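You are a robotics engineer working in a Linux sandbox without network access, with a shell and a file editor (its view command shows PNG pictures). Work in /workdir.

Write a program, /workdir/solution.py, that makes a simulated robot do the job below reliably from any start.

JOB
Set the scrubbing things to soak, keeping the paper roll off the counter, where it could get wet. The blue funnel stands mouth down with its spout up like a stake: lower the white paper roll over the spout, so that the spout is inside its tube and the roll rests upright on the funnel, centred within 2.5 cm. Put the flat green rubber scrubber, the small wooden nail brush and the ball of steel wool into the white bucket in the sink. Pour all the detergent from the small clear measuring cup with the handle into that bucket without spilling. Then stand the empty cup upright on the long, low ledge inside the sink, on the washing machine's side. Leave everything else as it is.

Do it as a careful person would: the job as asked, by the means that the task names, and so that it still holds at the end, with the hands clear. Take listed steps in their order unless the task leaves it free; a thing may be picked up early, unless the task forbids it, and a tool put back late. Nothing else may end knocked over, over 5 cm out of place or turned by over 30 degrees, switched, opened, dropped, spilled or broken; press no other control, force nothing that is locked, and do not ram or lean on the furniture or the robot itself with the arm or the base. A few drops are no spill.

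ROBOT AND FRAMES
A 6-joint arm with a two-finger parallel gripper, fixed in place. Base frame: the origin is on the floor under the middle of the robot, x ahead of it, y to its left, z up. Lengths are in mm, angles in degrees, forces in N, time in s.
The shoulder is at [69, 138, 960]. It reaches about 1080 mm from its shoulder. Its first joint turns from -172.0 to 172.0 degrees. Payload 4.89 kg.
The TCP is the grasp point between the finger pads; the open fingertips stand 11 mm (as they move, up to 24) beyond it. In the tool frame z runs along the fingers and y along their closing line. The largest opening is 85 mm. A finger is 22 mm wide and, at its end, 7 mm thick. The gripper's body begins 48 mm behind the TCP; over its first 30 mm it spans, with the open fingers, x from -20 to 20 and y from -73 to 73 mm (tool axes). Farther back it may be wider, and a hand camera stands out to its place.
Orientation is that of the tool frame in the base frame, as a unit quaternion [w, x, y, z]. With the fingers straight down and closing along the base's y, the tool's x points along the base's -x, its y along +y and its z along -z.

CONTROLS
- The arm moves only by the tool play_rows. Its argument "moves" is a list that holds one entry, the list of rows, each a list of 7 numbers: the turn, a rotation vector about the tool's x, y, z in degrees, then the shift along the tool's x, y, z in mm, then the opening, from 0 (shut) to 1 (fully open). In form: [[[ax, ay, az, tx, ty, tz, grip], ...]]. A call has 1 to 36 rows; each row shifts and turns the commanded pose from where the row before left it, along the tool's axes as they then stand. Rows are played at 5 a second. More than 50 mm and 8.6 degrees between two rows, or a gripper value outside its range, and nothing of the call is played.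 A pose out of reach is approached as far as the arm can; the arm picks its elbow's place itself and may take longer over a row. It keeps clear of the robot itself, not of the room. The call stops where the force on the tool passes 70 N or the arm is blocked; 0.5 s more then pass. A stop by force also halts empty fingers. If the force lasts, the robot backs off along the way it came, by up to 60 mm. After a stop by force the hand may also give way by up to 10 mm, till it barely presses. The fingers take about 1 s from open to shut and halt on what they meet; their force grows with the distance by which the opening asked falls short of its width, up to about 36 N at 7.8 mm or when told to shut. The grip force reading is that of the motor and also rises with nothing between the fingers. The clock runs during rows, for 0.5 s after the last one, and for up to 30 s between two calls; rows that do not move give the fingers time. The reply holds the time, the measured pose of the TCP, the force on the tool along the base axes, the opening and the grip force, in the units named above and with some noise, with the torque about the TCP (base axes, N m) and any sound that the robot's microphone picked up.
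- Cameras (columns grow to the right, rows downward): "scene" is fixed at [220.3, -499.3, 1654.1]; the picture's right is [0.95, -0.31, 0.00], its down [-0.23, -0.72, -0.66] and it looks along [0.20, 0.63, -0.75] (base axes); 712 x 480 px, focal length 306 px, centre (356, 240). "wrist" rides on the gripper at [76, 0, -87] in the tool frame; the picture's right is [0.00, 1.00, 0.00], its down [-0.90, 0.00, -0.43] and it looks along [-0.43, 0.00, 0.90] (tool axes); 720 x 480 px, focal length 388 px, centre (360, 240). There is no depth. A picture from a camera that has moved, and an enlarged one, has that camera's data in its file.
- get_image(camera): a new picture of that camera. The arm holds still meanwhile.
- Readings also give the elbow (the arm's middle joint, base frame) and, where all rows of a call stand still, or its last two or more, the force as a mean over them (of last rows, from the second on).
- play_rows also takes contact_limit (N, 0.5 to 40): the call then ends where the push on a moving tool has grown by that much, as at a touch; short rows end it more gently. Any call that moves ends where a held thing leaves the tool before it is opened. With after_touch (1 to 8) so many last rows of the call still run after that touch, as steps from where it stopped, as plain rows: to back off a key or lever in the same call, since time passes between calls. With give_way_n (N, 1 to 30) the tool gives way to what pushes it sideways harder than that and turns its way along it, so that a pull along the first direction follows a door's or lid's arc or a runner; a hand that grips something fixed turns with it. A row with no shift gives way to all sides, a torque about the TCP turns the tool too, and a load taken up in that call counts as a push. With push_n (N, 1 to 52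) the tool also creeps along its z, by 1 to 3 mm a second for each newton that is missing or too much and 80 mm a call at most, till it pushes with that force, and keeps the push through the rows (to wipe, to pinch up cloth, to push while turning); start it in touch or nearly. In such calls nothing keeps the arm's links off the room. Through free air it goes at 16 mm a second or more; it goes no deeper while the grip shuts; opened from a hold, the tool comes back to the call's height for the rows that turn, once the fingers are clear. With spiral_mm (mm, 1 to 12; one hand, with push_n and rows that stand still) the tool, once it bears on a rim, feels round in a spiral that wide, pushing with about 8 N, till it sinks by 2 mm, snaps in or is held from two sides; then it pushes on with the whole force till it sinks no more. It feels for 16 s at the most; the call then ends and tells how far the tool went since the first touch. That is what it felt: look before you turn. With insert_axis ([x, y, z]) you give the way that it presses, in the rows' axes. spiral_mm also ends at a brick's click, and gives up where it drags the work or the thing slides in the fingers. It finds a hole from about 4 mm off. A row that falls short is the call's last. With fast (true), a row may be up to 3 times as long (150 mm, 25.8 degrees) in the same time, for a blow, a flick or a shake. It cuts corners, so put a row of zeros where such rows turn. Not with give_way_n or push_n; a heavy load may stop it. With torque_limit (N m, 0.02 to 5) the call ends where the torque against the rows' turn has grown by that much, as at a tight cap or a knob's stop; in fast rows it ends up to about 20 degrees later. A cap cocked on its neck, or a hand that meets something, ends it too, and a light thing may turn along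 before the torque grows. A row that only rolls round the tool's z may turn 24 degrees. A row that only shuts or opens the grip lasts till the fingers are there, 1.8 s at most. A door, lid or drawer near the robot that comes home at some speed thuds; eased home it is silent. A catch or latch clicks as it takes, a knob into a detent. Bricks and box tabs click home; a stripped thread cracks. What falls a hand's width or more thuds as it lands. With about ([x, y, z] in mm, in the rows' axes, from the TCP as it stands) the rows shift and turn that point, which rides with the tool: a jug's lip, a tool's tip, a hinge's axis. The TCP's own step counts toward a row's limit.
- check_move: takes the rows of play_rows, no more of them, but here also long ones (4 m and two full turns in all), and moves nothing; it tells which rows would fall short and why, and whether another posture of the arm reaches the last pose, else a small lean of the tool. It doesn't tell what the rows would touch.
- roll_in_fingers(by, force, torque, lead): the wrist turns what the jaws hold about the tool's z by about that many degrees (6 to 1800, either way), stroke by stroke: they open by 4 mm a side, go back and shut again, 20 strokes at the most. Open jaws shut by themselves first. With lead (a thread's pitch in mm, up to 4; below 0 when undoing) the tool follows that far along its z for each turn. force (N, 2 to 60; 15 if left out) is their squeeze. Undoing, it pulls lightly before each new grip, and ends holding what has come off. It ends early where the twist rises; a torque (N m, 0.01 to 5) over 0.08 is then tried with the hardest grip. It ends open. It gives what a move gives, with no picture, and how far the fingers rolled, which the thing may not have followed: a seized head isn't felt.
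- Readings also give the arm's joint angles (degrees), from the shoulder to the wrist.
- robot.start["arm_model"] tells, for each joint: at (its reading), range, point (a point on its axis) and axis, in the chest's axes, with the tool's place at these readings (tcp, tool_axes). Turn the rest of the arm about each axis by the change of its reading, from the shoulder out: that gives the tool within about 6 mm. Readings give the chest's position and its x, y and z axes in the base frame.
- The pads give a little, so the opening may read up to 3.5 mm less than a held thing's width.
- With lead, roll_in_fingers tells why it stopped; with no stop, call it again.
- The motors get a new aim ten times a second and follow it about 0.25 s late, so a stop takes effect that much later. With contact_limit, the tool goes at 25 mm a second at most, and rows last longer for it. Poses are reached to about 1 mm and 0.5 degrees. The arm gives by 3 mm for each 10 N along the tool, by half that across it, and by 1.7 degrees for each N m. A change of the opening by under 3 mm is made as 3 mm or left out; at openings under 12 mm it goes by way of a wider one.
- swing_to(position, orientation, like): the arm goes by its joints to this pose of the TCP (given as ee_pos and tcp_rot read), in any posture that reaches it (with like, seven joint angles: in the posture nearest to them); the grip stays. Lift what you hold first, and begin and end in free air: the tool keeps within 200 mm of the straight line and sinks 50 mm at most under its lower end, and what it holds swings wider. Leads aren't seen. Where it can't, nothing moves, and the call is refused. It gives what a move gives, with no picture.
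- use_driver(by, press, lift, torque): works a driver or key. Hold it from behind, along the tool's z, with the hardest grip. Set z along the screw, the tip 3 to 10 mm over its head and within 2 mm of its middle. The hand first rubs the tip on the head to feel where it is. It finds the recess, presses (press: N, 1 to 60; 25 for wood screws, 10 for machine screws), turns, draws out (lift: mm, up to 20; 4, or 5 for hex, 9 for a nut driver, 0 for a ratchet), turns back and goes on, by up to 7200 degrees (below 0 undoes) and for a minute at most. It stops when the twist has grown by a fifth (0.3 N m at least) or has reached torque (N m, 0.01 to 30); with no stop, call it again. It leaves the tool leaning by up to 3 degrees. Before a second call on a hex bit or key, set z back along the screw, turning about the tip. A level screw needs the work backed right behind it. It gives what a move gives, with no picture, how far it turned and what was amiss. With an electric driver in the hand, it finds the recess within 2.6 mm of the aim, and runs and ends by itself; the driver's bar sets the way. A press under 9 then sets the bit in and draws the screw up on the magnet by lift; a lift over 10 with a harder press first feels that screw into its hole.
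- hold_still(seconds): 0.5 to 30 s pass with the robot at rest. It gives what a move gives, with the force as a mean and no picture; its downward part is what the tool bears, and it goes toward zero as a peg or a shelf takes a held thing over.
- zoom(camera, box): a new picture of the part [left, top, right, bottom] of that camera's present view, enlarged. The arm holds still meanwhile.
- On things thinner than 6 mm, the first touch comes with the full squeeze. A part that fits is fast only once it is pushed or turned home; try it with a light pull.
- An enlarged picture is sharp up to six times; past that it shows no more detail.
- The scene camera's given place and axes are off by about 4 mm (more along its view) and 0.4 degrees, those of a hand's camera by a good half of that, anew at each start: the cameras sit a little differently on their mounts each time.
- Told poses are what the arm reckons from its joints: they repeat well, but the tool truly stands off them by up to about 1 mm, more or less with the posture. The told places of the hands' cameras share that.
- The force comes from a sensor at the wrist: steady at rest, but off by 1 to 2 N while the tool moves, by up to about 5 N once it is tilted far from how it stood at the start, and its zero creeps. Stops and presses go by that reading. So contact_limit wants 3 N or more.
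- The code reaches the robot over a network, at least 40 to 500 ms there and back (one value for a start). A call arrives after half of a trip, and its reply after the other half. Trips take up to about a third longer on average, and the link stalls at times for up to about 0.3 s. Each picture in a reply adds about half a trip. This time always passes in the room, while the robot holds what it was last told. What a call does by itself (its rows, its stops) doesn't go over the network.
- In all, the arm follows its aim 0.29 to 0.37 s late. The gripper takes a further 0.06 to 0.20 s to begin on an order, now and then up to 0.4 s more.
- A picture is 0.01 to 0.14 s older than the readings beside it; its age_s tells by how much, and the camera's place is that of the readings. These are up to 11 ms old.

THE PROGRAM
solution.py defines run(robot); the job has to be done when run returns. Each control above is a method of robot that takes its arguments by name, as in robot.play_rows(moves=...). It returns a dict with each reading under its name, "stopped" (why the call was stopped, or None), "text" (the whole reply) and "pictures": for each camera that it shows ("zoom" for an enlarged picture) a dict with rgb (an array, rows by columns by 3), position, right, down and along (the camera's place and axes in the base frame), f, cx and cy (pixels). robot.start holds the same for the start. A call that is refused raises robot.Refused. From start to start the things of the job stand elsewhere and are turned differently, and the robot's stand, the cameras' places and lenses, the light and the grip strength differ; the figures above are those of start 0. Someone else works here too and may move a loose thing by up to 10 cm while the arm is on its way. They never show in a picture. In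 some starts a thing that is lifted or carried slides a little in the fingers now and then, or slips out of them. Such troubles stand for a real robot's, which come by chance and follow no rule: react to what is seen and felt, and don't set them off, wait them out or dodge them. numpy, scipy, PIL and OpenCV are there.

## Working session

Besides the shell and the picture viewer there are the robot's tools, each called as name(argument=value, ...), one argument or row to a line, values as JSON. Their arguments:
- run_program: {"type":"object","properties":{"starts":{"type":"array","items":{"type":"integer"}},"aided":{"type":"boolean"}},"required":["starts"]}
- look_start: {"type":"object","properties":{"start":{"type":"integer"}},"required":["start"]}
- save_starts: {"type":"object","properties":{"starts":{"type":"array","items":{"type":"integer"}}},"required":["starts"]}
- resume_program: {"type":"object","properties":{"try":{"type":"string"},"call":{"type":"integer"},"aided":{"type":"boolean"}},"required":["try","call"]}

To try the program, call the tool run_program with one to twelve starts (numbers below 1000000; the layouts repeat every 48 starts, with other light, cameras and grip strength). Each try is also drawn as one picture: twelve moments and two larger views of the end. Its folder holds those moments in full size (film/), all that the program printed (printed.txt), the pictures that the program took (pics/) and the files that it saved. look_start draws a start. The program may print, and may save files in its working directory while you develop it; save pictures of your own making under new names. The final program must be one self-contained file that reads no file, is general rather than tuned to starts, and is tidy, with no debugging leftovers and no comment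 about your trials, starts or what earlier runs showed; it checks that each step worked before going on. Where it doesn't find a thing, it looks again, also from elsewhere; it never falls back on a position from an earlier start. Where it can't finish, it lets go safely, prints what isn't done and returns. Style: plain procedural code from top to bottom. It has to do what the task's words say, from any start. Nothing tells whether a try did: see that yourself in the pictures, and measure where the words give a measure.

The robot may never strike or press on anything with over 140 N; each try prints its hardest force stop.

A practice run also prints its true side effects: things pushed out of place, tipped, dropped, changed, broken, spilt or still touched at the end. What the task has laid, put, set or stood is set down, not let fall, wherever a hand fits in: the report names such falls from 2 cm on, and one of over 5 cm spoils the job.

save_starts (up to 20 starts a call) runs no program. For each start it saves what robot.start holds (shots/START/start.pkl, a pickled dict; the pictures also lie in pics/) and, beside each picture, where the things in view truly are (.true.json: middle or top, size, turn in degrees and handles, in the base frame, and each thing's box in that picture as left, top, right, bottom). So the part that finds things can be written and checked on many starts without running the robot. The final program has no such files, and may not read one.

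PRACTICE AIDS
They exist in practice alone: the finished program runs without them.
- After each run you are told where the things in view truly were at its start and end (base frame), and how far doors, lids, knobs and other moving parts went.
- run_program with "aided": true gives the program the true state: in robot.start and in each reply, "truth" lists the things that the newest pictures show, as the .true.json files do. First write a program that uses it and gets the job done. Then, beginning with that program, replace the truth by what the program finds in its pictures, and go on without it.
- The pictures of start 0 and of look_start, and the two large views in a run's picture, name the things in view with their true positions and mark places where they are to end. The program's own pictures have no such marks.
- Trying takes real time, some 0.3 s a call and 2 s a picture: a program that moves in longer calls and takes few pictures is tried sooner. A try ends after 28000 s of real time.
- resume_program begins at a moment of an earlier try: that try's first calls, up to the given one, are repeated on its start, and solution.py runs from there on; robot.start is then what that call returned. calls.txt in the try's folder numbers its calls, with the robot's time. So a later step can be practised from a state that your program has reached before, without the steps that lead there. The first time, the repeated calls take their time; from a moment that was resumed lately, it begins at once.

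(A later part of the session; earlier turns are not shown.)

```bash
cd /workdir && sed -n 1,520p solution.py
```

```text
"""Set the scrubbing things to soak, with the paper roll stood on the funnel.

Lengths are in mm, angles in degrees, forces in N; poses are 4x4 matrices. All places are
in the sink's frame, which is found from the pictures: its origin is on the floor under the
middle of the ledge, x points to the back wall, y away from the washing machine, z up.
"""
from contextlib import suppress
from itertools import islice, product
from types import SimpleNamespace

import cv2
import numpy as np
from scipy.ndimage import gaussian_filter, map_coordinates
from scipy.optimize import least_squares
from scipy.spatial.transform import Rotation

X, Y, Z = np.eye(3)
S = SimpleNamespace()                      # what is known about the robot and the room


class Trouble(Exception):
    """A step did not work out."""


class NoWay(Trouble):
    """The arm has no clear way to where it should go; nothing has moved."""


class Hopeless(Trouble):
    """Trying the step again would not help."""


# ---------------------------------------------------------------- geometry

def turn(axis, degrees):
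    """The pose(s) turned about an axis through the origin."""
    vector = np.radians(degrees)[..., None] * np.asarray(axis, float)
    pose = np.broadcast_to(np.eye(4), vector.shape[:-1] + (4, 4)).copy()
    matrices = Rotation.from_rotvec(vector.reshape(-1, 3)).as_matrix()
    pose[..., :3, :3] = matrices.reshape(vector.shape[:-1] + (3, 3))
    return pose


def shift(x, y=None, z=None):
    """The pose(s) shifted by a vector, or by its three parts."""
    vector = np.asarray(x, float) if y is None else np.stack(np.broadcast_arrays(x, y, z), -1)
    pose = np.broadcast_to(np.eye(4), vector.shape[:-1] + (4, 4)).copy()
    pose[..., :3, 3] = vector
    return pose


def place(pose):
    return pose[..., :3, 3]


def moved(pose, points):
    """Points (M, 3), given in the frame(s) `pose`, in the outer frame."""
    return np.asarray(points, float) @ np.swapaxes(pose[..., :3, :3], -1, -2) + place(pose)[..., None, :]


def inverse(pose):
    return np.linalg.inv(pose)


def norm(vectors):
    return np.sqrt((np.asarray(vectors) ** 2).sum(-1))


def heading(vector):
    return np.degrees(np.arctan2(vector[..., 1], vector[..., 0]))


def tilt(pose):
    """How far the z axis of the pose(s) is from upright."""
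    return np.degrees(np.arccos(np.clip(pose[..., 2, 2], -1, 1)))


def grid(*axes):
    """Every combination of the given values, as one flat array for each axis."""
    return [a.ravel() for a in np.meshgrid(*[np.asarray(a, float) for a in axes], indexing="ij")]


def hand(yaw, lean=0.0, sway=0.0):
    """Fingers down and closing along `yaw`, then leant about that line and swayed across it."""
    return turn(Z, np.asarray(yaw) - 90) @ turn(Y, 180 - np.asarray(lean)) @ turn(X, sway)


def outline(half_x, half_y, radius, z=0.0, count=48):
    """Points round a rounded oblong, their tangents and their outward directions."""
    a = np.linspace(0, 2 * np.pi, 361)[:-1] + 0.001
    dense = radius * np.c_[np.cos(a), np.sin(a)] + np.sign(np.c_[np.cos(a), np.sin(a)]) * [half_x - radius, half_y - radius]
    dense = np.vstack([dense, dense[:1]])
    way = np.r_[0, np.cumsum(norm(np.diff(dense, axis=0)))]
    at = np.linspace(0, way[-1], count, endpoint=False)
    x, y, a = (np.interp(at, way, part) for part in (*dense.T, np.r_[a, a[0] + 2 * np.pi]))
    return np.c_[x, y, 0 * x + z], np.c_[-np.sin(a), np.cos(a), 0 * a], np.c_[np.cos(a), np.sin(a), 0 * a]


# ---------------------------------------------------------------- the arm

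UPPER_ARM, FOREARM, SIDE_STEP, WRIST, HAND = 425.0, 392.0, 134.0, 100.0, 242.0
JOINT_LOW = np.array([-169, -94, 6, -65, 19, -174.5])
JOINT_HIGH = np.array([169, 111, 163, 272, 147, 174.5])
LEEWAY = 6.0                               # kept from these limits wherever the hand has work to do
OPEN, CAMERA_BALL = 85.0, (80, 0, -97, 22)
MAST = np.array([(-135, -180, -160, -135, -180, 560, 30),    # rods in the frame of the first joint
                 (-120, -130, 570, -95, -160, 595, 88)], float)


def joints(poses, leeway=0.0):
    """Elbow-up joint angles for tool poses; NaN where a pose is out of reach."""
    local = inverse(S.arm) @ poses
    x, z = local[..., :3, 0], local[..., :3, 2]
    wrist = place(local) - HAND * z
    with np.errstate(invalid="ignore"):
        pan = np.arctan2(wrist[..., 1], wrist[..., 0]) - np.arcsin(SIDE_STEP / norm(wrist[..., :2]))
        ahead = np.stack([np.cos(pan), np.sin(pan), 0 * pan], -1)
        swing = np.arccos(np.clip((z * np.cross(Z, ahead)).sum(-1), -1, 1))
        pitch = np.arctan2(-(z * ahead).sum(-1), -z[..., 2])
        link = ahead * np.cos(pitch)[..., None] - Z * np.sin(pitch)[..., None]
        out, up = ((wrist - WRIST * link) * ahead).sum(-1), (wrist - WRIST * link)[..., 2]
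        elbow = np.arccos((out ** 2 + up ** 2 - UPPER_ARM ** 2 - FOREARM ** 2) / (2 * UPPER_ARM * FOREARM))
        lift = np.arctan2(out, up) - np.arctan2(FOREARM * np.sin(elbow), UPPER_ARM + FOREARM * np.cos(elbow))
        roll = np.arctan2((x * np.cross(link, z)).sum(-1), -(x * link).sum(-1))
        angles = np.degrees(np.stack([pan, lift, elbow, lift + elbow - pitch, swing, roll], -1))
        angles[~((angles > JOINT_LOW + leeway) & (angles < JOINT_HIGH - leeway)).all(-1)] = np.nan
    return angles


def reachable(poses):
    return ~np.isnan(joints(poses)[..., 0])


def rod(start, end, radius, count):
    """A row of balls (x, y, z, radius)."""
    return np.c_[np.linspace(start, end, count), np.full(count, radius)]


def tip_reach(opening):
    """How far the fingertips stand beyond the TCP."""
    return np.sqrt(57.0 ** 2 - (opening / 2 - 6) ** 2) - 33


def hand_balls(opening):
    """Balls that fill the hand in the tool's frame, and the room that each would like to have."""
    h, tip = opening / 2, tip_reach(opening)
    pads = [(x, h + y, tip - z, 0.5) for x in (0, 10.5) for y in (0.5, 7) for z in (0.5, 9, 18)]
    pads += [(5, h + 10.5, tip - z, 2.5) for z in (9, 18, 28)] + [(8, h + 4, tip - 28, 3.5)]
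    links = [(8, h + 10, tip - 43, 7), (7, h + 26, tip - 48, 8), (5, 40 + 0.63 * h, -43 - 0.42 * h, 8),
             (5, 54 + 0.26 * h, -62 - 0.52 * h, 8), (13, h + 4, tip - 55, 7), (13, 9 + h / 2, -60, 7),
             (0, 24, -80, 20), (0, 48, -72, 12)]
    quarter = np.array(pads + links)
    wish = np.r_[np.full(len(pads), 4.0), np.full(len(links), 10.0)]
    body = np.array([(0, 0, -67, 20), (0, 0, -122, 42), (0, 0, -155, 41), CAMERA_BALL,
                     (52, 0, -115, 12), (-44, 0, -100, 27)])
    balls = np.vstack([quarter * [sx, sy, 1, 1] for sx in (1, -1) for sy in (1, -1)] + [body])
    balls, first = np.unique(balls, axis=0, return_index=True)
    return balls, np.r_[np.tile(wish, 4), np.full(len(body), 14.0)][first]


LINK_BALLS = (np.vstack([rod((0, 138, 200), (0, 138, 425), 58, 4), rod((0, 10, 425), (0, 150, 425), 64, 3)]),
              rod((0, 4, 20), (0, 4, 406), 56, 11),
              np.vstack([rod((0, -20, 0), (0, 134, 0), 43, 7), rod((-24, 134, 0), (100, 134, 0), 43, 5)]),
              rod((0, 0, -268), (0, 0, -185), 42, 4))
FOREARM_BALLS = slice(len(LINK_BALLS[0]), len(LINK_BALLS[0]) + len(LINK_BALLS[1]))


def robot_balls(poses, opening, load):
    """Centres (N, M, 3), radii and wished-for room of balls that fill the arm, hand and load."""
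    q = joints(poses)
    upper = S.arm @ turn(Z, q[:, 0]) @ turn(Y, q[:, 1])
    fore = upper @ shift(0, 0, UPPER_ARM) @ turn(Y, q[:, 2])
    wrist = fore @ shift(0, 0, FOREARM) @ turn(Y, -q[:, 3])
    parts = [(pose, balls, np.full(len(balls), 20.0)) for pose, balls in zip((upper, fore, wrist, poses), LINK_BALLS)]
    parts.append((poses, *hand_balls(opening)))
    if load is not None:
        parts.append((poses, load, np.full(len(load), 5.0)))
    centres = np.concatenate([moved(pose, balls[:, :3]) for pose, balls, _ in parts], 1)
    return centres, np.concatenate([b[:, 3] for _, b, _ in parts]), np.concatenate([w for _, _, w in parts])


# ---------------------------------------------------------------- the room and the things

COUNTER, SINK_RIM, LEDGE, SINK_FLOOR, BUCKET_FLOOR, BUCKET_RIM = 914.0, 928.0, 828.0, 622.0, 627.0, 878.0
SINK_MIDDLE = np.array([74.0, 236.3])
ROLL_RADIUS, TUBE_RADIUS, ROLL_HEIGHT, FUNNEL_HEIGHT = 56.0, 20.3, 230.0, 125.0
ROLL_WALL = 45.0                           # the opening at which the fingers just clear its wall
ROLL_SQUASH = 0.19                         # the share of its width that the roll loses in the fingers
CUP_HEIGHT, CUP_MOUTH, CUP_FOOT = 86.0, (36.5, 22.5), (32.0, 19.5)
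SEAT, POUR_ANGLE = 969.0, 120.0            # where the roll rests on the funnel; how far the cup is tipped
SQUEEZED = {"roll": 31.0, "scrubber": 60.0, "brush": 35.0, "wool": 42.0, "cup": 40.0}   # in the grip
SCRUBBING = ("scrubber", "brush", "wool")
FAR = 3000.0
FIXED_BOXES = np.array([                                     # x, y and z from and to
    (-251, -160, -224, FAR, 0, COUNTER), (-209, -162, -55, 528, 0, SINK_RIM),       # front of the sink
    (-251, FAR, -224, -45, 0, COUNTER), (-251, FAR, 515, FAR, 0, COUNTER),          # counter beside it
    (220, 353, 140, 510, 0, SINK_RIM), (305, 353, -45, 510, 0, SINK_RIM),           # tap deck and back rim
    (340, FAR, -224, FAR, 0, COUNTER), (195, FAR, -224, 150, 0, LEDGE + 3),
    (-251, FAR, -224, 35, 0, LEDGE), (-251, FAR, -224, FAR, 0, SINK_FLOOR),
    (380, FAR, -224, FAR, 0, 1016), (-251, FAR, 688, FAR, 0, 1016),                 # splashbacks
    (400, FAR, -FAR, FAR, 0, FAR), (-FAR, FAR, 708, FAR, 0, FAR),                   # walls
    (33, 95, 673, FAR, 1186, 1246), (24, 104, 698, FAR, 1105, 1240),                # night light and outlet
    (-700, -120, 672, FAR, 1220, FAR),                                              # picture frame
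    (-700, FAR, -FAR, -254, 0, 940), (-80, FAR, -FAR, -258, 0, 1105),               # washing machine
    (250, 305, 256, 420, 0, 945)], float)                                           # base of the tap
FIXED_RODS = np.array([                                      # two ends and a radius
    (276, 339, 945, 270, 335, 1008, 16), (270, 335, 1008, 240, 314, 1036, 16),      # spout
    (240, 314, 1036, 180, 274, 1040, 16), (180, 274, 1040, 148, 251, 1014, 18),
    (276, 390, 945, 276, 390, 968, 25), (273, 392, 993, 273, 450, 996, 10),         # tap handles
    (277, 288, 945, 277, 288, 968, 25), (277, 286, 993, 282, 224, 996, 10),
    (162, 19, 830, 162, 19, 935, 22), (190, 19, 830, 190, 19, 935, 22),             # soap bottles
    (176, 19, 935, 170, 19, 975, 24), (251, 53, 830, 246, 53, 968, 36)], float)
HANDLE_LINE = np.array([(0, -140, 872), (112, -140, 884), (175, -86, 888), (180, 0, 889),
                        (175, 86, 888), (112, 140, 884), (0, 140, 872)], float)     # the bucket's handle

# Each loose thing as a stack of slabs in its own frame (origin under its middle):
# half length, half width, corner radius, bottom, top.
SLABS = {"roll": [(56, 56, 56, 0, ROLL_HEIGHT)],
         "funnel": [(57.5, 57.5, 57.5, 0, 30), (38, 38, 38, 30, 55), (12, 12, 12, 55, FUNNEL_HEIGHT)],
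         "scrubber": [(46, 33, 28, 0, 14)],
         "brush": [(47.5, 18, 10, 0, 34)],
         "wool": [(37, 37, 37, 0, 35)],
         "cup": [(34.5, 21.3, 20, 0, 43), (36.5, 22.5, 21, 43, CUP_HEIGHT)],
         "unseen": [(320, 90, 10, 0, ROLL_HEIGHT)],          # where the roll may be until it is found
         "berth": [(76, 76, 76, 0, ROLL_HEIGHT + 20)]}       # kept free round the roll on the funnel


def meet(*distances):
    """Distance to the common part of solids whose faces are square to one another."""
    outside = np.sqrt(sum(np.maximum(d, 0) ** 2 for d in distances))
    return outside + np.minimum(np.maximum.reduce(distances), 0)


def rounded(x, y, half_x, half_y, radius):
    return meet(abs(x) - half_x + radius, abs(y) - half_y + radius) - radius


def rod_distance(points, start, end, radius):
    span = end - start
    along = np.clip((points - start) @ span / (span @ span), 0, 1)
    return norm(points - start - along[:, None] * span) - radius


def room_distance(points, without=()):
    """Distance from points (M, 3) to the nearest surface; below zero inside something."""
    x, y, z = points.T
    side = abs(y - SINK_MIDDLE[1]) + 0.0004 * (x - SINK_MIDDLE[0]) ** 2
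    best = meet(np.maximum(275.5 - 0.09 * np.maximum(911 - z, 0) - side, side - 312), abs(x - 72) - 281, z - SINK_RIM)
    for x0, x1, y0, y1, _, z1 in FIXED_BOXES[FIXED_BOXES[:, 4] == 0]:
        best = np.minimum(best, meet(np.maximum(x0 - x, x - x1), np.maximum(y0 - y, y - y1), z - z1))
    for x0, x1, y0, y1, z0, z1 in FIXED_BOXES[FIXED_BOXES[:, 4] > 0]:
        best = np.minimum(best, meet(np.maximum(x0 - x, x - x1), y0 - y, np.maximum(z0 - z, z - z1)))
    for row in MAST:
        best = np.minimum(best, rod_distance(points, *moved(S.arm, row[:6].reshape(2, 3)), row[6]))
    low = np.flatnonzero(z < 1140)
    rods = [(r[:3], r[3:6], r[6]) for r in FIXED_RODS]
    if "bucket" in S.things:
        line = moved(S.things["bucket"], HANDLE_LINE)
        rods += [(a, b, 17) for a, b in zip(line, line[1:])]
        u, v, w = moved(inverse(S.things["bucket"]), points[low]).T
        rise = np.clip((w - BUCKET_FLOOR) / (BUCKET_RIM - BUCKET_FLOOR), 0, 1)
        wall = rounded(u, v, 137 + 42 * rise, 101 + 21 * rise, 50 + 48 * rise)
        shell = np.minimum(meet(abs(wall) - 5, w - BUCKET_RIM - 2), meet(wall, w - BUCKET_FLOOR))
        best[low] = np.minimum(best[low], shell)
    best[low] = np.minimum.reduce([best[low]] + [rod_distance(points[low], *r) for r in rods])
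    for name in SLABS.keys() & S.things.keys() - set(without):
        u, v, w = moved(inverse(S.things[name]), points).T
        for half_x, half_y, radius, bottom, top in SLABS[name]:
            best = np.minimum(best, meet(rounded(u, v, half_x, half_y, radius), np.maximum(bottom - w, w - top)))
    return best


def crowding(poses, opening, load=None, without=(), spare=0.0):
    """For tool poses of any shape: the least gap to the room, and a cost for too little room."""
    flat = poses.reshape(-1, 4, 4)
    gap, cost = np.full(len(flat), -FAR), np.full(len(flat), np.inf)
    usable = np.flatnonzero(reachable(flat))
    for first in range(0, len(usable), 200):
        part = usable[first:first + 200]
        centres, radii, wish = robot_balls(flat[part], opening, load)
        gaps = room_distance(centres.reshape(-1, 3), without).reshape(len(part), -1) - radii
        lens = moved(flat[part], [CAMERA_BALL[:3]])
        gaps[:, FOREARM_BALLS] = np.minimum(gaps[:, FOREARM_BALLS], norm(centres[:, FOREARM_BALLS] - lens) - 75)
        gap[part] = gaps.min(1)
        want = np.maximum(1 - gaps / (wish + spare), 0) ** 2
        cost[part] = 10 * want.max(1) + 0.2 * want.sum(1)
    return gap.reshape(poses.shape[:-2]), cost.reshape(poses.shape[:-2])


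# ---------------------------------------------------------------- moving

BRISK, CAREFUL, GENTLE, SLOW = (45.0, 8.0), (28.0, 6.0), (12.0, 4.0), (8.0, 2.5)    # mm and degrees for each row
HUBS = np.array(list(product((-40, -170), (240, 80, 400), (1080, 1180, 1290))), float)


def note(reply):
    """Keep the readings of a reply."""
    w, x, y, z = reply["tcp_rot"]
    pose = shift(reply["ee_pos"])
    pose[:3, :3] = Rotation.from_quat([x, y, z, w]).as_matrix()
    S.pose = inverse(S.sink) @ pose
    S.width = reply["gripper_width"]
    return reply


def between(start, end, shares, laps=0):
    """Poses on the straight way. The turn about the vertical, with `laps` full turns added,
    is kept apart from the rest, so that a held thing which is upright at both ends stays so."""
    shares = np.asarray(shares, float)
    _, _, z, w = Rotation.from_matrix(end[:3, :3] @ start[:3, :3].T).as_quat(canonical=True)
    yaw = 2 * np.degrees(np.arctan2(z, w))
    rest = Rotation.from_matrix((turn(Z, -yaw) @ end)[:3, :3] @ start[:3, :3].T).as_rotvec()
    poses = turn(Z, (yaw + 360 * laps) * shares) @ turn(rest, np.degrees(shares)) @ start
    poses[:, :3, 3] = place(start) + shares[:, None] * (place(end) - place(start))
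    return poses


def steps(path):
    """The shift and the turn from each pose of a path to the next, in the tool's own axes."""
    relative = inverse(path[:-1]) @ path[1:]
    return place(relative), np.degrees(Rotation.from_matrix(relative[:, :3, :3]).as_rotvec())


def leg(start, end, laps=0):
    """The straight way as a path of closely spaced poses."""
    shifts, turns = steps(between(start, end, np.linspace(0, 1, 9), laps))
    count = int(max(norm(shifts).sum() / 12, norm(turns).sum() / 4)) + 2
    return between(start, end, np.linspace(0, 1, count), laps)


def through(way):
    """The path that goes straight from each pose of a way to the next."""
    return np.concatenate([leg(a, b)[:-1] for a, b in zip(way, way[1:])] + [way[-1:]])


def timed(path, pace):
    """Poses along a path, one for each row, that start and stop softly."""
    shifts, turns = steps(path)
    work = np.r_[0, np.cumsum(np.maximum(norm(shifts) / pace[0], norm(turns) / pace[1]) + 1e-6)]
    for count in range(2, 1000):
        speed = np.minimum(np.minimum(np.arange(count) + 1, count - np.arange(count)) / 3, 1)
        if speed.sum() >= work[-1]:
            break
    index = np.interp(np.cumsum(speed) / speed.sum() * work[-1], work, np.arange(len(path)))
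    whole = np.minimum(index.astype(int), len(path) - 2)
    return np.array([between(path[i], path[i + 1], [share])[0] for i, share in zip(whole, index - whole)])


def rows_for(poses):
    shifts, turns = steps(np.concatenate([S.pose[None], poses]))
    return np.c_[turns, shifts, np.full(len(poses), S.opening / OPEN)].tolist()


def play(poses, **options):
    """One call that takes the tool through these poses."""
    reply = note(S.robot.play_rows(moves=[rows_for(poses)], **options))
    if S.held and reply["stopped"]:
        pause(0.6)
    if S.held and S.width < 0.5 * SQUEEZED[S.held]:
        name, (x, y, _) = S.held, place(S.pose @ inverse(S.grip))
        on_spout = name == "roll" and norm(place(S.things["funnel"])[:2] - [x, y]) < 40
        S.things[name], S.held, S.load = shift(x, y, SEAT if on_spout else COUNTER), None, None
        raise Trouble("the %s slipped out of the fingers" % name)
    return reply


def follow(paths, pace):
    """Play paths one after the other, in as few calls as they fit into."""
    calls = [[]]
    for path in paths:
        pieces = min(len(timed(path, pace)) // 30 + 1, len(path) - 1)
        cuts = np.linspace(0, len(path) - 1, pieces + 1).round().astype(int)
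        for a, b in zip(cuts, cuts[1:]):
            poses = list(timed(path[a:b + 1], pace))
            if len(calls[-1]) + len(poses) > 35:
                calls.append([])
            calls[-1] += poses
    for poses in filter(None, calls):
        reply = play(np.array(poses + poses[-1:]))
        if reply["stopped"] or norm(place(S.pose) - place(poses[-1])) > 12:
            raise Trouble("a move was cut short: %s" % (reply["stopped"] or "the arm did not get there"))


def glide(goal, pace=CAREFUL):
    """Move straight to a pose."""
    follow([leg(S.pose, goal)], pace)


def feel(goal, limit=4.0, step=4.0):
    """Move slowly and straight to a pose, or until something is touched. True at a touch."""
    count = int(norm(place(goal) - place(S.pose)) / step) + 1
    poses = between(S.pose, goal, np.arange(1, count + 1) / count)
    for first in range(0, count, 36):
        stopped = play(poses[first:first + 36], contact_limit=limit)["stopped"]
        if stopped and "arm was blocked" in stopped:
            raise Trouble("the arm met something")
        if stopped:
            return True
    return False


def set_opening(opening):
    S.opening = float(np.clip(opening, 0, OPEN))
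    note(S.robot.play_rows(moves=[[[0, 0, 0, 0, 0, 0, S.opening / OPEN]]]))
    return S.width


def pause(seconds):
    return note(S.robot.hold_still(seconds=seconds))


def unbroken(paths, leeway=0.0):
    """Whether the arm can follow each path (..., N, 4, 4) without a jump of a joint."""
    with np.errstate(invalid="ignore"):
        return (abs(np.diff(joints(paths, leeway), axis=-2)) < 60).all((-1, -2))


def steeper(pose, degrees):
    """The pose with the fingers pointing nearer to straight down by that much at most."""
    axis = np.cross(Z, pose[:3, 2])
    return pose @ turn(pose[:3, :3].T @ axis / (norm(axis) + 1e-9), min(degrees, 180 - tilt(pose)))


def routes(start, goal, opening, load):
    """Short ways with room around them, each as a list of paths, the best first. In the later
    ones the hand leans less for a while, so that the wrist can turn under the forearm."""
    p, q = place(start), place(goal)
    corners = [(p, q)] + [(np.r_[p[:2], max(p[2], z)], np.r_[q[:2], max(q[2], z)]) for z in (1050, 1130, 1220, 1300)]
    corners += [(p + a * (hub - p), q + b * (hub - q)) for hub in HUBS for a, b in product((0, 0.4, 1), repeat=2) if a or b]
    corners = [(a, b, degrees) for a, b in corners for degrees in (0, 20)]
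    corners.sort(key=lambda c: norm(c[0] - p) + norm(c[1] - c[0]) + norm(q - c[1]) + 30 * c[2])
    spin = np.nan_to_num(joints(goal)[5] - joints(start)[5])
    laps = min((0, 1, -1), key=lambda n: abs(np.unwrap(
        heading(between(start, goal, np.linspace(0, 1, 40), n)[:, :3, 1]), period=360)[[0, -1]] @ [-1, 1] + spin))
    end_gap, end_cost = crowding(np.array([start, goal]), opening, load, spare=15)
    end_gap, end_cost = end_gap[np.isfinite(end_cost)].min(initial=FAR), end_cost[np.isfinite(end_cost)].max(initial=0)
    tighter = []
    for a, b, degrees in corners:
        stops = [start, shift(a - p) @ steeper(start, degrees), shift(b - q) @ steeper(goal, degrees), goal]
        paths = [leg(stops[0], stops[1]), leg(stops[1], stops[2], laps), leg(stops[2], stops[3])]
        way = np.concatenate(paths)
        if not unbroken(way[reachable(way).argmax() if reachable(way)[:6].any() else 0:]):
            continue
        gap, cost = crowding(way[reachable(way)], opening, load, spare=15)
        if gap.min() >= min(8, end_gap - 1):
            tighter.append((cost.max() + 0.01 * len(way), [path for path in paths if norm((path[-1] - path[0]).ravel()) > 0.01]))
            if cost.max() <= end_cost + 0.05:
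                yield tighter.pop(np.argmin([entry[0] for entry in tighter]))[1]
    yield from (paths for _, paths in sorted(tighter, key=lambda entry: entry[0]))


def arm_agrees(path):
    """Whether the arm, which keeps clear of its own body, would follow a path all the way."""
    poses = path[np.linspace(0, len(path) - 1, min(len(path), 36)).round().astype(int)]
    with suppress(S.robot.Refused):
        return "would fall short" not in S.robot.check_move(moves=[rows_for(poses)])
    return True


def travel(way, pace=BRISK):
    """Move to the first pose of a way, by a route that is clear of the room."""
    for paths in islice(routes(S.pose, way[0], max(S.width, S.opening), S.load), 3):
        if arm_agrees(np.concatenate(paths + [way])):
            return follow(paths, pace)
    raise NoWay("no clear way")


def ways_in(poses, directions, length, count=5):
    """Straight ways (N, count, 4, 4) that come to the poses from `length` along `directions`."""
    return shift(np.asarray(directions)[..., None, :] * np.linspace(length, 0, count)[:, None]) @ poses[:, None]


def back_off(length, pace=CAREFUL):
    """Leave a tight place upward or backward, whichever has more room."""
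    directions = np.array([Z, Z - S.pose[:3, 2], -S.pose[:3, 2], 2 * Z - S.pose[:3, 2] + X * -0.8])
    for share in (1, 0.6, 0.3):
        ways = ways_in(np.array([S.pose] * len(directions)), directions / norm(directions)[:, None], share * length, 9)
        cost = crowding(ways[:, :-1], max(S.width, S.opening), S.load)[1].sum(1) + 0.3 * np.arange(len(ways))
        if np.isfinite(cost.min()):
            return glide(ways[cost.argmin(), 0], pace)
    glide(shift(0.3 * length * directions[1] / norm(directions[1])) @ S.pose, pace)


def open_wide():
    """Open the empty hand fully, after backing off if there is no room for that."""
    if S.opening < OPEN and not S.held:
        if crowding(S.pose[None], OPEN)[0][0] < 3:
            back_off(50)
        set_opening(OPEN)


# ---------------------------------------------------------------- seeing

SINK_SCORE = 0.5                           # how well the rim must show for the sink to count as found


def camera(picture, name):
    """A picture with its colour cast taken out and its camera's pose in the sink's frame."""
    pose = shift(picture["position"])
    pose[:3, :3] = Rotation.from_matrix(np.array([picture[k] for k in ("right", "down", "along")]).T).as_matrix()
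    rgb = picture["rgb"].astype(np.float32)
    sample = rgb[::4, ::4].reshape(-1, 3) + 1
    greyish = sample[(sample.min(1) > 40) & (sample.max(1) < 250) & (sample.max(1) < 1.45 * sample.min(1))]
    if len(greyish) > 200:
        rgb /= np.median(greyish / greyish.mean(1, keepdims=True), 0)
    return SimpleNamespace(pose=inverse(S.sink) @ pose @ S.lens[name], on_wrist=name == "wrist", rgb=rgb,
                           light=np.log(rgb.mean(2) + 15), f=picture["f"], centre=np.array([picture["cx"], picture["cy"]]))


def slopes(camera_pose, points):
    """Where points appear for a focal length of one: right and down from the camera's axis."""
    local = moved(inverse(camera_pose), points)
    return local[..., :2] / np.maximum(local[..., 2:], 1e-3)


def project(cam, points):
    return cam.centre + cam.f * slopes(cam.pose, points)


def behind_fingers(slope):
```

```bash
cd /workdir && sed -n 520,1000p solution.py
```

```text
def behind_fingers(slope):
    return (slope[..., 1] > 0.11) & (abs(slope[..., 0]) > 0.3)


def in_view(cam, points):
    return in_frame(cam, project(cam, points)) & ~(cam.on_wrist & behind_fingers(slopes(cam.pose, points)))


def in_frame(cam, pixels):
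    return ((pixels > 2) & (pixels < np.array(cam.rgb.shape[1::-1]) - 2)).all(-1)


def sample(image, pixels):
    return map_coordinates(image, [pixels[..., 1] - 0.5, pixels[..., 0] - 0.5], order=1, mode="nearest")


def snap(name="wrist"):
    return camera(S.robot.get_image(camera=name)["pictures"][name], name)


def top_view(cam, z, low, high, step):
    """The picture laid flat on the level z: colours, places, and which of them are in view."""
    xs, ys = np.arange(low[0], high[0], step), np.arange(low[1], high[1], step)
    points = np.stack(np.broadcast_arrays(xs[:, None], ys[None, :], z), -1)
    pixels = (project(cam, points) - 0.5).clip(-1e4, 1e4).astype(np.float32)
    pixels_per_step = step * cam.f / norm(points.mean((0, 1)) - place(cam.pose))
    smooth = cv2.GaussianBlur(cam.rgb, (0, 0), max(0.4 * pixels_per_step, 0.5))
    flat = cv2.remap(smooth, pixels[..., 0], pixels[..., 1], cv2.INTER_LINEAR, borderMode=cv2.BORDER_REPLICATE)
    return flat, points, in_view(cam, points)


def edge_normals(cam, points, tangents, outward):
    """For points on edges: their pixels and the directions square to the edges in the picture."""
    pixels = project(cam, points)
    normals = (project(cam, points + 0.01 * tangents) - pixels)[:, ::-1] * [1, -1]
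    normals *= np.where(((project(cam, points + 0.01 * outward) - pixels) * normals).sum(1) < 0, -1, 1)[:, None]
    return pixels, normals / np.maximum(norm(normals), 1e-12)[:, None]


def fit_edges(cam, model, spread, reaches, least_step, masked=True):
    """Fit a model to a picture's steps in brightness. model(x) gives edge points, their tangents
    and the directions toward their brighter side; x starts at zero and is expected within
    `spread`. Returns x and the share of the points in view that lie on such a step."""
    x = np.zeros(len(spread))
    for reach in reaches:                                    # mm to either side of the edge
        points, tangents, rising = model(x)
        pixels, normals = edge_normals(cam, points, tangents, rising)
        scale = cam.f / norm(points.mean(0) - place(cam.pose))
        blur = max(0.7, 0.1 * reach * scale)
        offsets = np.arange(-reach * scale, reach * scale + 0.1, blur / 3)
        probes = pixels[:, None] + offsets[:, None] * normals[:, None]
        smooth = gaussian_filter(cam.light, blur)
        rise = sample(smooth, probes + blur * normals[:, None]) - sample(smooth, probes - blur * normals[:, None])
        targets = probes[np.arange(len(points)), rise.argmax(1)]
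        seen = in_view(cam, points) | (not masked)
        found = seen & (rise.max(1) > least_step)

        def misses(v):
            return ((project(cam, model(v)[0]) - targets) * normals).sum(1) / blur

        def residuals(v):                                    # stray edges count less the farther off they are
            miss = misses(v)[found]
            return np.r_[np.sign(miss) * np.sqrt(np.log1p(miss ** 2)), v / spread]

        x = least_squares(residuals, x, x_scale=spread).x
    return x, (found & (abs(misses(x)) < 2)).sum() / max(seen.sum(), 0.3 * len(seen))


def nudge(x):
    """The pose that shifts by x[0], x[1] and turns by x[2] about the vertical."""
    return shift(x[0], x[1], 0) @ turn(Z, x[2])


def placed(pose, points, *directions):
    return (moved(pose, points), *[d @ pose[:3, :3].T for d in directions])


def finger_edges():
    """The outline of the open finger pads as the wrist camera sees it, in the tool's frame."""
    lines = [((9.8, 43.3, 9.7), (9.8, 48.4, 9.7), Z), ((6.8, 41.8, 9.7), (-5.8, 41.8, 9.7), -Y),
             ((-9.8, 42.1, 4.7), (-9.8, 42.1, -23.5), -Y), ((9.8, 49.9, 8.2), (9.8, 49.9, 3.7), Y),
             ((-9.8, 42.5, -26.5), (-9.8, 44.8, -26.5), -Z)]
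    rows = [np.array([point, np.subtract(b, a), out]) * [1, side, 1]
            for a, b, out in lines for side in (1, -1) for point in np.linspace(a, b, 6)]
    return np.swapaxes(rows, 0, 1)


def calibrate(cam):
    """Correct the wrist camera's place on its mount by where the open fingers appear."""
    edges = placed(inverse(cam.pose) @ S.pose, *finger_edges())
    own = SimpleNamespace(**{**vars(cam), "pose": np.eye(4)})
    pixels, normals = edge_normals(own, *edges)
    offsets = np.stack(grid(np.arange(-7, 7.1, 0.4), np.arange(-7, 7.1, 0.4), np.arange(-9, 9.1, 1.5)), 1)
    pixels = project(own, edges[0] + offsets[:, None])
    rise = sample(cam.light, pixels + 1.5 * normals) - sample(cam.light, pixels - 1.5 * normals)
    rough = shift(offsets[rise.clip(-0.3, 0.5).sum(1).argmax()])

    def error(x):
        return rough @ shift(x[:3]) @ turn(X, x[3]) @ turn(Y, x[4]) @ turn(Z, x[5])

    x, share = fit_edges(own, lambda x: placed(error(x), *edges), np.repeat([3, 0.12], 3), (1.2, 0.7), 0.08, False)
    if share > 0.6:
        S.lens["wrist"], cam.pose = S.lens["wrist"] @ inverse(error(x)), cam.pose @ inverse(error(x))
    S.mount = inverse(S.pose) @ cam.pose


def sink_edges():
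    """Edges of the sink's white rim: points, tangents and the directions toward the rim."""
    rows = []
    for x in np.linspace(-190, 330, 36):
        half, slope = 314 - 0.0004 * (x - SINK_MIDDLE[0]) ** 2, -0.0008 * (x - SINK_MIDDLE[0])
        rows += [[(x, SINK_MIDDLE[1] + s * half, 926), (1, s * slope, 0), -s * Y] for s in (1, -1) if x < 230 or s < 0]
    for y in np.linspace(0, 470, 24):
        rows += [[(-205.3 - 0.0095 * y, y, 926), Y, X], [(-165 - 0.0055 * y, y, 926), Y, -X], [(353, y, 926), Y, -X]]
    return np.swapaxes(np.array(rows, float), 0, 1)


def move_sink(correction, cams):
    """Take the sink to stand at `correction` in the frame used so far."""
    back = inverse(correction)
    S.sink, S.arm, S.pose = S.sink @ correction, back @ S.arm, back @ S.pose
    S.things = {name: back @ pose for name, pose in S.things.items()}
    for cam in cams:
        cam.pose = back @ cam.pose


def search_sink(cams):
    """Find the sink anywhere before the robot by the outline of its rim."""
    step, field = 5.0, 0
    for cam in cams:
        flat, points, seen = top_view(cam, 926, place(S.arm)[:2] - 1400, place(S.arm)[:2] + 1400, step)
        slope = np.stack(np.gradient(gaussian_filter(np.log(flat.mean(2) + 15), 1.0)), -1)
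        field = field + slope / (norm(slope)[..., None] + 0.03) * cv2.erode(seen.astype(np.uint8), np.ones((5, 5)))[..., None]
    best, edges = (-np.inf, None), sink_edges()
    for yaw in np.arange(-180, 180, 2.0):
        rim, _, inward = placed(turn(Z, yaw), *edges)
        middle = moved(turn(Z, yaw), [[620, -240, 0]])[0] + place(S.arm)
        corner = ((middle[:2] - points[0, 0, :2]) / step).astype(int) - 60
        cells = (rim[:, :2] / step).round().astype(int) + corner
        if cells.min() < 0 or cells.max() + 120 > len(points):
            continue
        score = sum(field[i:i + 120, j:j + 120] @ d[:2] for (i, j), d in zip(cells, inward))
        i, j = np.unravel_index(score.argmax(), score.shape)
        if score[i, j] > best[0]:
            best = score[i, j], nudge([*(points[0, 0, :2] + step * (corner + [i, j])), yaw])
    move_sink(best[1], cams)
    return best[0] / len(edges[0])


def sink_offset(cam):
    """Where a picture shows the sink in the frame used so far."""
    edges = sink_edges()
    x, share = fit_edges(cam, lambda x: placed(nudge(x), *edges), np.array([10, 10, 2.0]), (14, 7, 4), 0.03)
    return nudge(x * (share > 0.45))


def view_poses(points, eyes):
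    """Tool poses that put the wrist camera at one of `eyes` and show `points`, the best first."""
    yaw, lean, sway = grid(np.arange(0, 360, 15), np.arange(-60, 21, 10), (-20, 0, 20))
    turns, eyes = hand(yaw, lean, sway), np.asarray(eyes, float)
    slope = slopes(shift(eyes[:, None] - place(turns @ S.mount)) @ turns @ S.mount, points)
    missed = 1 - ((abs(slope) < [0.85, 0.56]).all(-1) & ~behind_fingers(abs(slope) * [1.1, 0] + slope * [0, 1] + [0, 0.02])).mean(-1)
    poses = shift(eyes[:, None] - place(turns @ S.mount)) @ turns
    way = abs(joints(poses, LEEWAY) - np.nan_to_num(joints(S.pose))).max(-1)
    cost = np.nan_to_num(10 * missed + way / 200 + 0.4 * np.arange(len(eyes))[:, None], nan=np.inf).ravel()
    order = np.argsort(cost)[:400]
    poses = poses.reshape(-1, 4, 4)[order]
    gap, crowded = crowding(poses, OPEN, spare=20)
    return poses[[i for i in np.argsort(cost[order] + crowded) if gap[i] > 15]]


def look_at(points, eyes):
    """Bring the wrist camera to where it shows `points` and take a picture."""
    open_wide()
    for pose in view_poses(points, eyes)[:8]:
        with suppress(NoWay):
            travel([pose])
            return snap()
    raise NoWay("no place to look from")


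def patch(low, high, z):
    return np.stack(grid(np.linspace(low[0], high[0], 5), np.linspace(low[1], high[1], 5), [z]), 1)


def get_bearings(robot):
    """Calibrate the wrist camera and find the sink."""
    start = robot.start
    S.robot, S.sink, S.lens = robot, np.eye(4), {"scene": np.eye(4), "wrist": np.eye(4)}
    S.opening, S.held, S.load, S.things, S.placed, S.poured = OPEN, None, None, {}, set(), False
    S.arm = shift(start["chest position"] + np.array(start["arm_model"]["point"][0]) @ np.array(start["chest axes"]))
    S.arm[:3, :3] = np.array(start["chest axes"]).T
    note(start)
    cams = [camera(start["pictures"][name], name) for name in ("scene", "wrist")]
    for _ in range(3):
        calibrate(cams[1])
        if search_sink(cams) > SINK_SCORE:
            S.things["unseen"] = shift(60, -150, COUNTER)
            return True
        glide(shift(40 * Z) @ S.pose @ turn(Z, 50))
        cams = [snap("scene"), snap("wrist")]
    return False
# ---------------------------------------------------------------- finding the things

def rings(*sections):
    """Points on rounded oblongs (half length, half width, corner radius, height)."""
    return np.vstack([outline(*section)[0] for section in sections])


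def discs(*sections):
    """Points on circles (radius, height)."""
    return rings(*[(radius, radius, radius, z) for radius, z in sections])


SCRUBBER_RIM = [(-46, -29), (-41, -33), (46, -33), (48, -28), (45, 0), (40, 14), (33, 24), (22, 30.5), (8, 33),
                (-6, 32), (-20, 26), (-32, 14), (-42, -1), (-47, -14), (-48, -21)]
HANDLE_KNOTS = [point + discs((radius, -4), (radius, 4)) for point, radius in zip(HANDLE_LINE, (7, 13, 15, 16, 15, 13, 7))]

# What marks each thing in a picture, as convex pieces in its own frame; the turn after which the
# mark repeats; and the score from which it counts as found.
MARKS = {"roll": ([discs((TUBE_RADIUS, ROLL_HEIGHT))], 1, 0.76),
         "funnel": ([discs((57.5, 0), (57, 5), (9, 68)), discs((8.5, 66), (6, FUNNEL_HEIGHT))], 1, 0.6),
         "scrubber": ([np.array([(x, y, z) for x, y in SCRUBBER_RIM for z in (3, 11)], float)], 360, 0.6),
         "brush": ([rings((47.5, 18, 12, 17), (47.5, 18, 12, 29), (43, 14, 10, 34))], 180, 0.62),
         "tipped brush": ([rings((48, 18, 8, 5), (48, 18, 8, 31))], 180, 0.62),
         "wool": ([discs((25, 2), (35, 12), (35, 23), (25, 33))], 1, 0.48),
         "cup": ([rings((32.4, 19, 18, 18))], 180, 0.65),
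         "bucket": ([np.vstack(pair) for pair in zip(HANDLE_KNOTS, HANDLE_KNOTS[1:])], 360, 0.45)}
TRACED, TRACED_HELD = 0.56, 0.46           # the share of the roll's outline from which it counts as found


def ramp(values, low, high):
    return np.clip((values - low) / (high - low), 0, 1)


def likeness(name, flat):
    """How much each place of a top view, with a place to each mm, looks like the thing's mark."""
    red, green, blue = np.log(flat + 8).transpose(2, 0, 1)
    light = np.log(flat.mean(2) + 15)

    def blurred(image, mm):
        return cv2.GaussianBlur(image, (0, 0), mm)

    if name == "roll":                                       # the dark tube
        return ramp(cv2.dilate(blurred(light, 3), np.ones((60, 60))) - light, 0.35, 1.1)
    if name == "wool":                                       # a rougher grain than what is around
        grain = np.log(blurred(abs(blurred(light, 0.6) - blurred(light, 2)), 2) + 0.003)
        return ramp(grain - blurred(grain, 40), 0.1, 0.7)
    if name == "scrubber":                                   # yellowish green
        return ramp(green - blue, 0.2, 0.5) * ramp(green - red, 0.1, 0.3) * ramp(red - blue, -0.15, 0.05)
    if name == "bucket":                                     # the bluish green handle
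        return ramp(green - red, 0.2, 0.5) * ramp(green - blue, 0.05, 0.2) * ramp(blue - red, 0, 0.15)
    if name == "tipped brush":                               # wood, and the rough bristles next to it
        wood = likeness("brush", flat)
        return np.maximum(wood, likeness("wool", flat) * ramp(blurred(wood, 14), 0.02, 0.08))
    if name == "brush":                                      # wood
        return ramp(red - blue, 0.25, 0.6) * ramp(red - green, 0.08, 0.2)
    return ramp(blue - red, 0.28, 0.52) * ramp(blue - green, 0.1, 0.3)  # the funnel; the detergent in the cup


def silhouette(cam, pieces, pose, z, step, half):
    """The pieces at `pose` as the camera shows them on the level z, in a square about the pose."""
    mask, eye = np.zeros((2 * half + 1,) * 2, np.uint8), place(cam.pose)
    for piece in pieces:
        points = moved(pose, piece)
        flat = eye[:2] + (points[:, :2] - eye[:2]) * (eye[2] - z) / np.maximum(eye[2] - points[:, 2:], 20)
        cells = ((flat - place(pose)[:2]) / step + half)[:, ::-1]
        cv2.fillConvexPoly(mask, cv2.convexHull((16 * cells).round().astype(np.int32)), 1, shift=4)
    return mask


def could_rest(points):
    """Whether there is a surface at these points, with nothing fixed right above it."""
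    return (room_distance(points - 3 * Z, SLABS) < 3) & (room_distance(points + 22 * Z, SLABS) > 13)


def match(cam, name, pose, reach, step, yaws, resting=False):
    """The pose within `reach` of `pose`, turned by one of `yaws`, at which the thing's mark stands
    out best, and a score for how well it does (1 at most)."""
    pieces = MARKS[name][0]
    points = np.vstack(pieces)
    z, cells = pose[2, 3] + np.average(points[:, 2], weights=norm(points[:, :2]) ** 2), int(reach / step)
    half = int((norm(points[:, :2]).max() + np.ptp(points[:, 2]) + 16) / step)
    span = step * (cells + half) + (step - 1) / 2
    flat, _, seen = top_view(cam, z, place(pose)[:2] - span, place(pose)[:2] + span + 0.5, 1.0)
    evidence, seen = (cv2.resize(image.astype(np.float32), None, fx=1 / step, fy=1 / step, interpolation=cv2.INTER_AREA)
                      for image in (likeness(name, flat) * seen, seen))
    offsets = step * np.stack(grid(*[np.arange(-cells, cells + 1)] * 2, [0]), 1)
    allowed = could_rest(place(pose) + offsets) if resting else True
    best = pose, 0.0
    for yaw in yaws:
        inside = silhouette(cam, pieces, pose @ turn(Z, yaw), z, step, half)
        if name == "cup" and step < 4:                       # the detergent shows only through the mouth
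            inside &= silhouette(cam, [rings((*CUP_MOUTH, 20, CUP_HEIGHT))], pose @ turn(Z, yaw), z, step, half)
        around = (cv2.distanceTransform(1 - inside, cv2.DIST_L2, 5) < 12 / step) - inside
        means = [cv2.matchTemplate(evidence, part, cv2.TM_CCORR)
                 / np.maximum(cv2.matchTemplate(seen, part, cv2.TM_CCORR), max(0.75 * part.sum(), 400 / step ** 2))
                 for part in (inside.astype(np.float32), around.astype(np.float32))]
        score = (means[0] - means[1]).ravel() * allowed
        if score.max() > best[1]:
            best = shift(offsets[score.argmax()]) @ pose @ turn(Z, yaw), score.max()
    return best


def spot(cam, name, pose, reach, resting=False):
    """Search a picture for a thing within `reach` of `pose`, on its level, from coarse to fine."""
    period = MARKS[name][1]
    rough, hint = match(cam, name, pose, reach, 4, np.arange(0, period, 15), resting)
    if hint < 0.05:
        return rough, 0.0
    pose, _ = match(cam, name, rough, 30, 2, np.arange(0, period, 6))
    pose, score = match(cam, name, pose, 6, 1, np.arange(-8, 9) if period > 1 else [0])
    return pose, score * (0.8 if resting and not could_rest(place(pose)[None])[0] else 1)


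def roll_edges(eye):
    """The edges that the roll shows to an eye in its own frame: points and their tangents."""
    paper, tube = ROLL_RADIUS - 1, TUBE_RADIUS + 0.5
    half = np.degrees(np.arccos(min(paper / norm(eye[:2]), 1)))
    feet = paper * turn(Z, heading(eye) + np.array([half, -half]))[:, :3, 0]
    parts = [outline(r, r, r, z, count)[:2] for r, z, count in ((paper, ROLL_HEIGHT, 72), (tube, ROLL_HEIGHT, 36), (paper, 0, 48))]
    parts += [(foot + np.linspace(10, ROLL_HEIGHT - 3, 36)[:, None] * Z, np.tile(Z, (36, 1))) for foot in feet if half > 25]
    points, tangents = (np.vstack(part) for part in zip(*parts))
    shown = (points[:, :2] @ eye[:2] > paper ** 2 - 1) | (points[:, 2] == ROLL_HEIGHT) & (eye[2] > ROLL_HEIGHT + 15)
    return points[shown], tangents[shown]


def edge_maps(cam):
    """For each of 24 directions: the thin lines where the picture gets brighter that way, faintly too."""
    def streak(degrees, reach):
        ends = np.round(7 + reach * np.outer((1, -1), turn(Z, degrees)[:2, 0])).astype(int)
        return cv2.line(np.zeros((15, 15), np.uint8), *ends.tolist(), 1)

    gradient = np.stack(np.gradient(gaussian_filter(cam.light, 1.3))[::-1], -1)
    maps = []
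    for degrees in np.arange(0, 360, 15.0):
        kernel = streak(degrees + 90, 6)
        across, along = (cv2.filter2D(gradient @ axis, -1, kernel / kernel.sum()) for axis in turn(Z, degrees)[:2, :2].T)
        step = (across - abs(along) - abs(cv2.blur(across, (21, 21))) / 2) * (across >= cv2.dilate(across, streak(degrees, 3)))
        maps.append((ramp(step, 0.001, 0.008) + ramp(step, 0, 0.04)).astype(np.float32) / 2)
    return maps


def trace_roll(cam, pose, ranges, held=False):
    """The pose within `ranges` (three shifts, two tilts about the top) of `pose` at which the roll's
    outline best fits a wrist picture, and the share of it that lies on edges."""
    def varied(x):
        return pose @ shift(x[:, :3] + ROLL_HEIGHT * Z) @ turn(X, x[:, 3]) @ turn(Y, x[:, 4]) @ shift(-ROLL_HEIGHT * Z)

    def shown(x):                                            # a held roll is squashed along the closing line
        return S.pose @ (np.eye(4) - np.diag([0, 1, 0, 0]) * held * (ROLL_SQUASH + x[:, 5, None, None])) @ inverse(S.pose) @ varied(x)

    points, tangents = roll_edges(place(inverse(pose) @ cam.pose))
    either_way = np.where(norm(points[:, :2]) > 40, 1, -0.5)                  # only the tube is sure to be darker
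    random, edges, ranges = np.random.default_rng(0), edge_maps(cam), np.r_[ranges, 0.02]
    x = random.triangular(-ranges, 0, ranges, (12000, 6))
    for blur, spread in ((6, 0.16), (4.5, 0.12), (3.5, 0.08), (2.5, 0.05), (2, 0.03), (1.5, 0.015), (1.5, 0)):
        maps, poses = 2.5 * blur * np.array([cv2.GaussianBlur(image, (0, 0), blur) for image in edges]), shown(x)
        pixels = project(cam, moved(poses, points))
        outward = (heading(project(cam, moved(poses, points + 0.1 * tangents)) - pixels) / 15).round().astype(int) + 6
        seen = in_frame(cam, pixels)
        column, row = np.moveaxis(pixels * seen[..., None], -1, 0).astype(int)
        fits = maps[outward % 24, row, column] + either_way * maps[(outward + 12) % 24, row, column]
        score = (np.minimum(fits, 1) * seen).sum(1)
        best = x[np.argsort(-score)[:60]]
        x = (np.repeat(best, 40, 0) + spread * ranges * random.normal(size=(2400, 6))).clip(-ranges, ranges)
    return varied(best)[0], score.max() / max(seen[score.argmax()].sum(), 0.5 * len(points))


def keep(name, pose):
    """Note a thing's pose; of two that look alike, the one nearer to what was known."""
    flipped = MARKS[name][1] == 180 and pose[:3, 0] @ S.things.get(name, pose)[:3, 0] < 0
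    S.things[name] = pose @ turn(Z, 180.0 * flipped)
    if name == "roll":
        S.things.pop("unseen", None)


def roll_is_seated():
    """Whether the roll was last known to be on the funnel."""
    return all(name in S.things for name in ("roll", "funnel")) and S.things["roll"][2, 3] > SEAT - 20


def notice(cam, name):
    """Search a picture for a thing on every surface on which it could lie. True if it is there."""
    seated = name == "roll" and roll_is_seated()
    if name == "roll" and name in S.things:
        pose, share = trace_roll(cam, S.things[name], (14, 14, 4, 8, 8))
        if share > TRACED:
            keep(name, pose if seated else shift(moved(pose, [ROLL_HEIGHT * Z])[0] - ROLL_HEIGHT * Z))
            return True
    if name == "bucket":
        found = [spot(cam, name, shift(*SINK_MIDDLE, 0), 200)]
    else:
        levels = (COUNTER,) if name in ("roll", "funnel") else (COUNTER, SINK_RIM, LEDGE, SINK_FLOOR)
        found = [spot(cam, name, shift(*SINK_MIDDLE, level), 460, True) for level in levels]
    if name == "brush":
        found += [spot(cam, "tipped brush", pose, 20, True) for pose, score in found if 0.25 < score < 0.7]
    if seated:                                               # there it can only lean about its foot
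        foot = shift(*place(S.things["funnel"])[:2], SEAT)
        pose, score = spot(cam, name, foot, 60)
        found.append((foot @ turn(np.cross(Z, place(pose - foot)), np.degrees(1 / ROLL_HEIGHT)), score))

    def belief(pose, score):                                 # likelier where it was, less likely down in the sink
        stayed = name in S.things and norm(place(pose) - place(S.things[name])) < 6
        return score + 0.15 * stayed - 0.08 * (0 < pose[2, 3] < COUNTER)

    best = max(found, key=lambda pair: belief(*pair))
    if belief(*best) > MARKS[name][2]:
        keep(name, best[0])
    return belief(*best) > MARKS[name][2]


def notice_changes(cam, besides):
    """Note the other things that a picture shows to have been moved. True if there are any."""
    changed = False
    for name in S.things.keys() & {"funnel", "scrubber", "brush", "wool", "cup"} - S.placed - {besides}:
        if in_view(cam, moved(S.things[name], np.vstack(MARKS[name][0]))).mean() > 0.9:
            pose, score = spot(cam, name, S.things[name], 120, True)
            if score > MARKS[name][2] + 0.05 and norm(place(pose) - place(S.things[name])) > 12:
                keep(name, pose)
                changed = True
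    return changed


def look_down_on(point):
    """A wrist picture of the place around a point, from as nearly above it as the arm can get."""
    x, y, z = point
    inward = np.r_[SINK_MIDDLE - [x + 120, y], 0] / max(norm(SINK_MIDDLE - [x + 120, y]), 150)
    eyes = [(x, y, max(z, SINK_RIM) + height) + aside * inward for aside in (0, 45, 100, 170) for height in (250, 320)]
    return look_at(patch((x - 85, y - 85), (x + 85, y + 85), z), eyes)


def look_into_bucket():
    x, y, _ = place(S.things.get("bucket", shift(*SINK_MIDDLE, 0)))
    return look_at(patch((x - 190, y - 200), (x + 190, y + 200), BUCKET_RIM),
                   [(x + aside, y, z) for z in (1350, 1300) for aside in (-20, -100)])


def find(name):
    """Look for a thing where it was last seen, and then over all the counter and the sink."""
    top = SLABS[name][-1][4] * Z if name in SLABS else 100 * Z
    points = list(np.stack(grid((-130, 70, 260), (-150, 50, 300, 610), [COUNTER]), 1))
    last = [place(S.things[name])] if name in S.things and name != "bucket" else []
    points.sort(key=lambda point: norm(point - (last + [place(S.pose)])[0]))
    for point in [None] * (name == "bucket") + last + points:
        with suppress(NoWay):
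            cam = look_into_bucket() if point is None else look_down_on(point + top)
            notice_changes(cam, name)
            if notice(cam, name):
                return
    raise Trouble("the %s is nowhere to be seen" % name)


def has_moved(name, view="scene", distance=22):
    """Whether a new picture shows a thing away from its known place; it is then noted there."""
    pose, score = spot(snap(view), name, S.things[name], 120)
    away = score > MARKS[name][2] + 0.1 and norm(place(pose) - place(S.things[name])) > distance
    if away:
        keep(name, pose)
    return away


def survey():
    """Look over both sides of the sink and into it, to place it exactly and to see what is where."""
    views = {("roll", "funnel"): lambda: look_at(patch((-240, -215), (370, -20), SINK_RIM), [
                 (x, y, z) for z in (1450, 1400) for x, y in ((0, -60), (-80, -40), (-150, 0))]),
             ("bucket",): look_into_bucket,
             ("scrubber", "brush", "wool", "cup"): lambda: look_at(patch((-240, 450), (370, 685), SINK_RIM), [
                 (x, y, z) for z in (1380, 1320) for x, y in ((40, 520), (-40, 480), (-120, 440))])}
    for names, view in views.items():
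        with suppress(NoWay):
            cam = view()
            calibrate(cam)
            move_sink(sink_offset(cam), [cam])
            for name in names:
                notice(cam, name)
    scene = snap("scene")
    S.lens["scene"] = S.lens["scene"] @ inverse(scene.pose) @ inverse(sink_offset(scene)) @ scene.pose
    for name in ("bucket", "roll", "funnel", "cup", *SCRUBBING):
        if name not in S.things:
            find(name)
```

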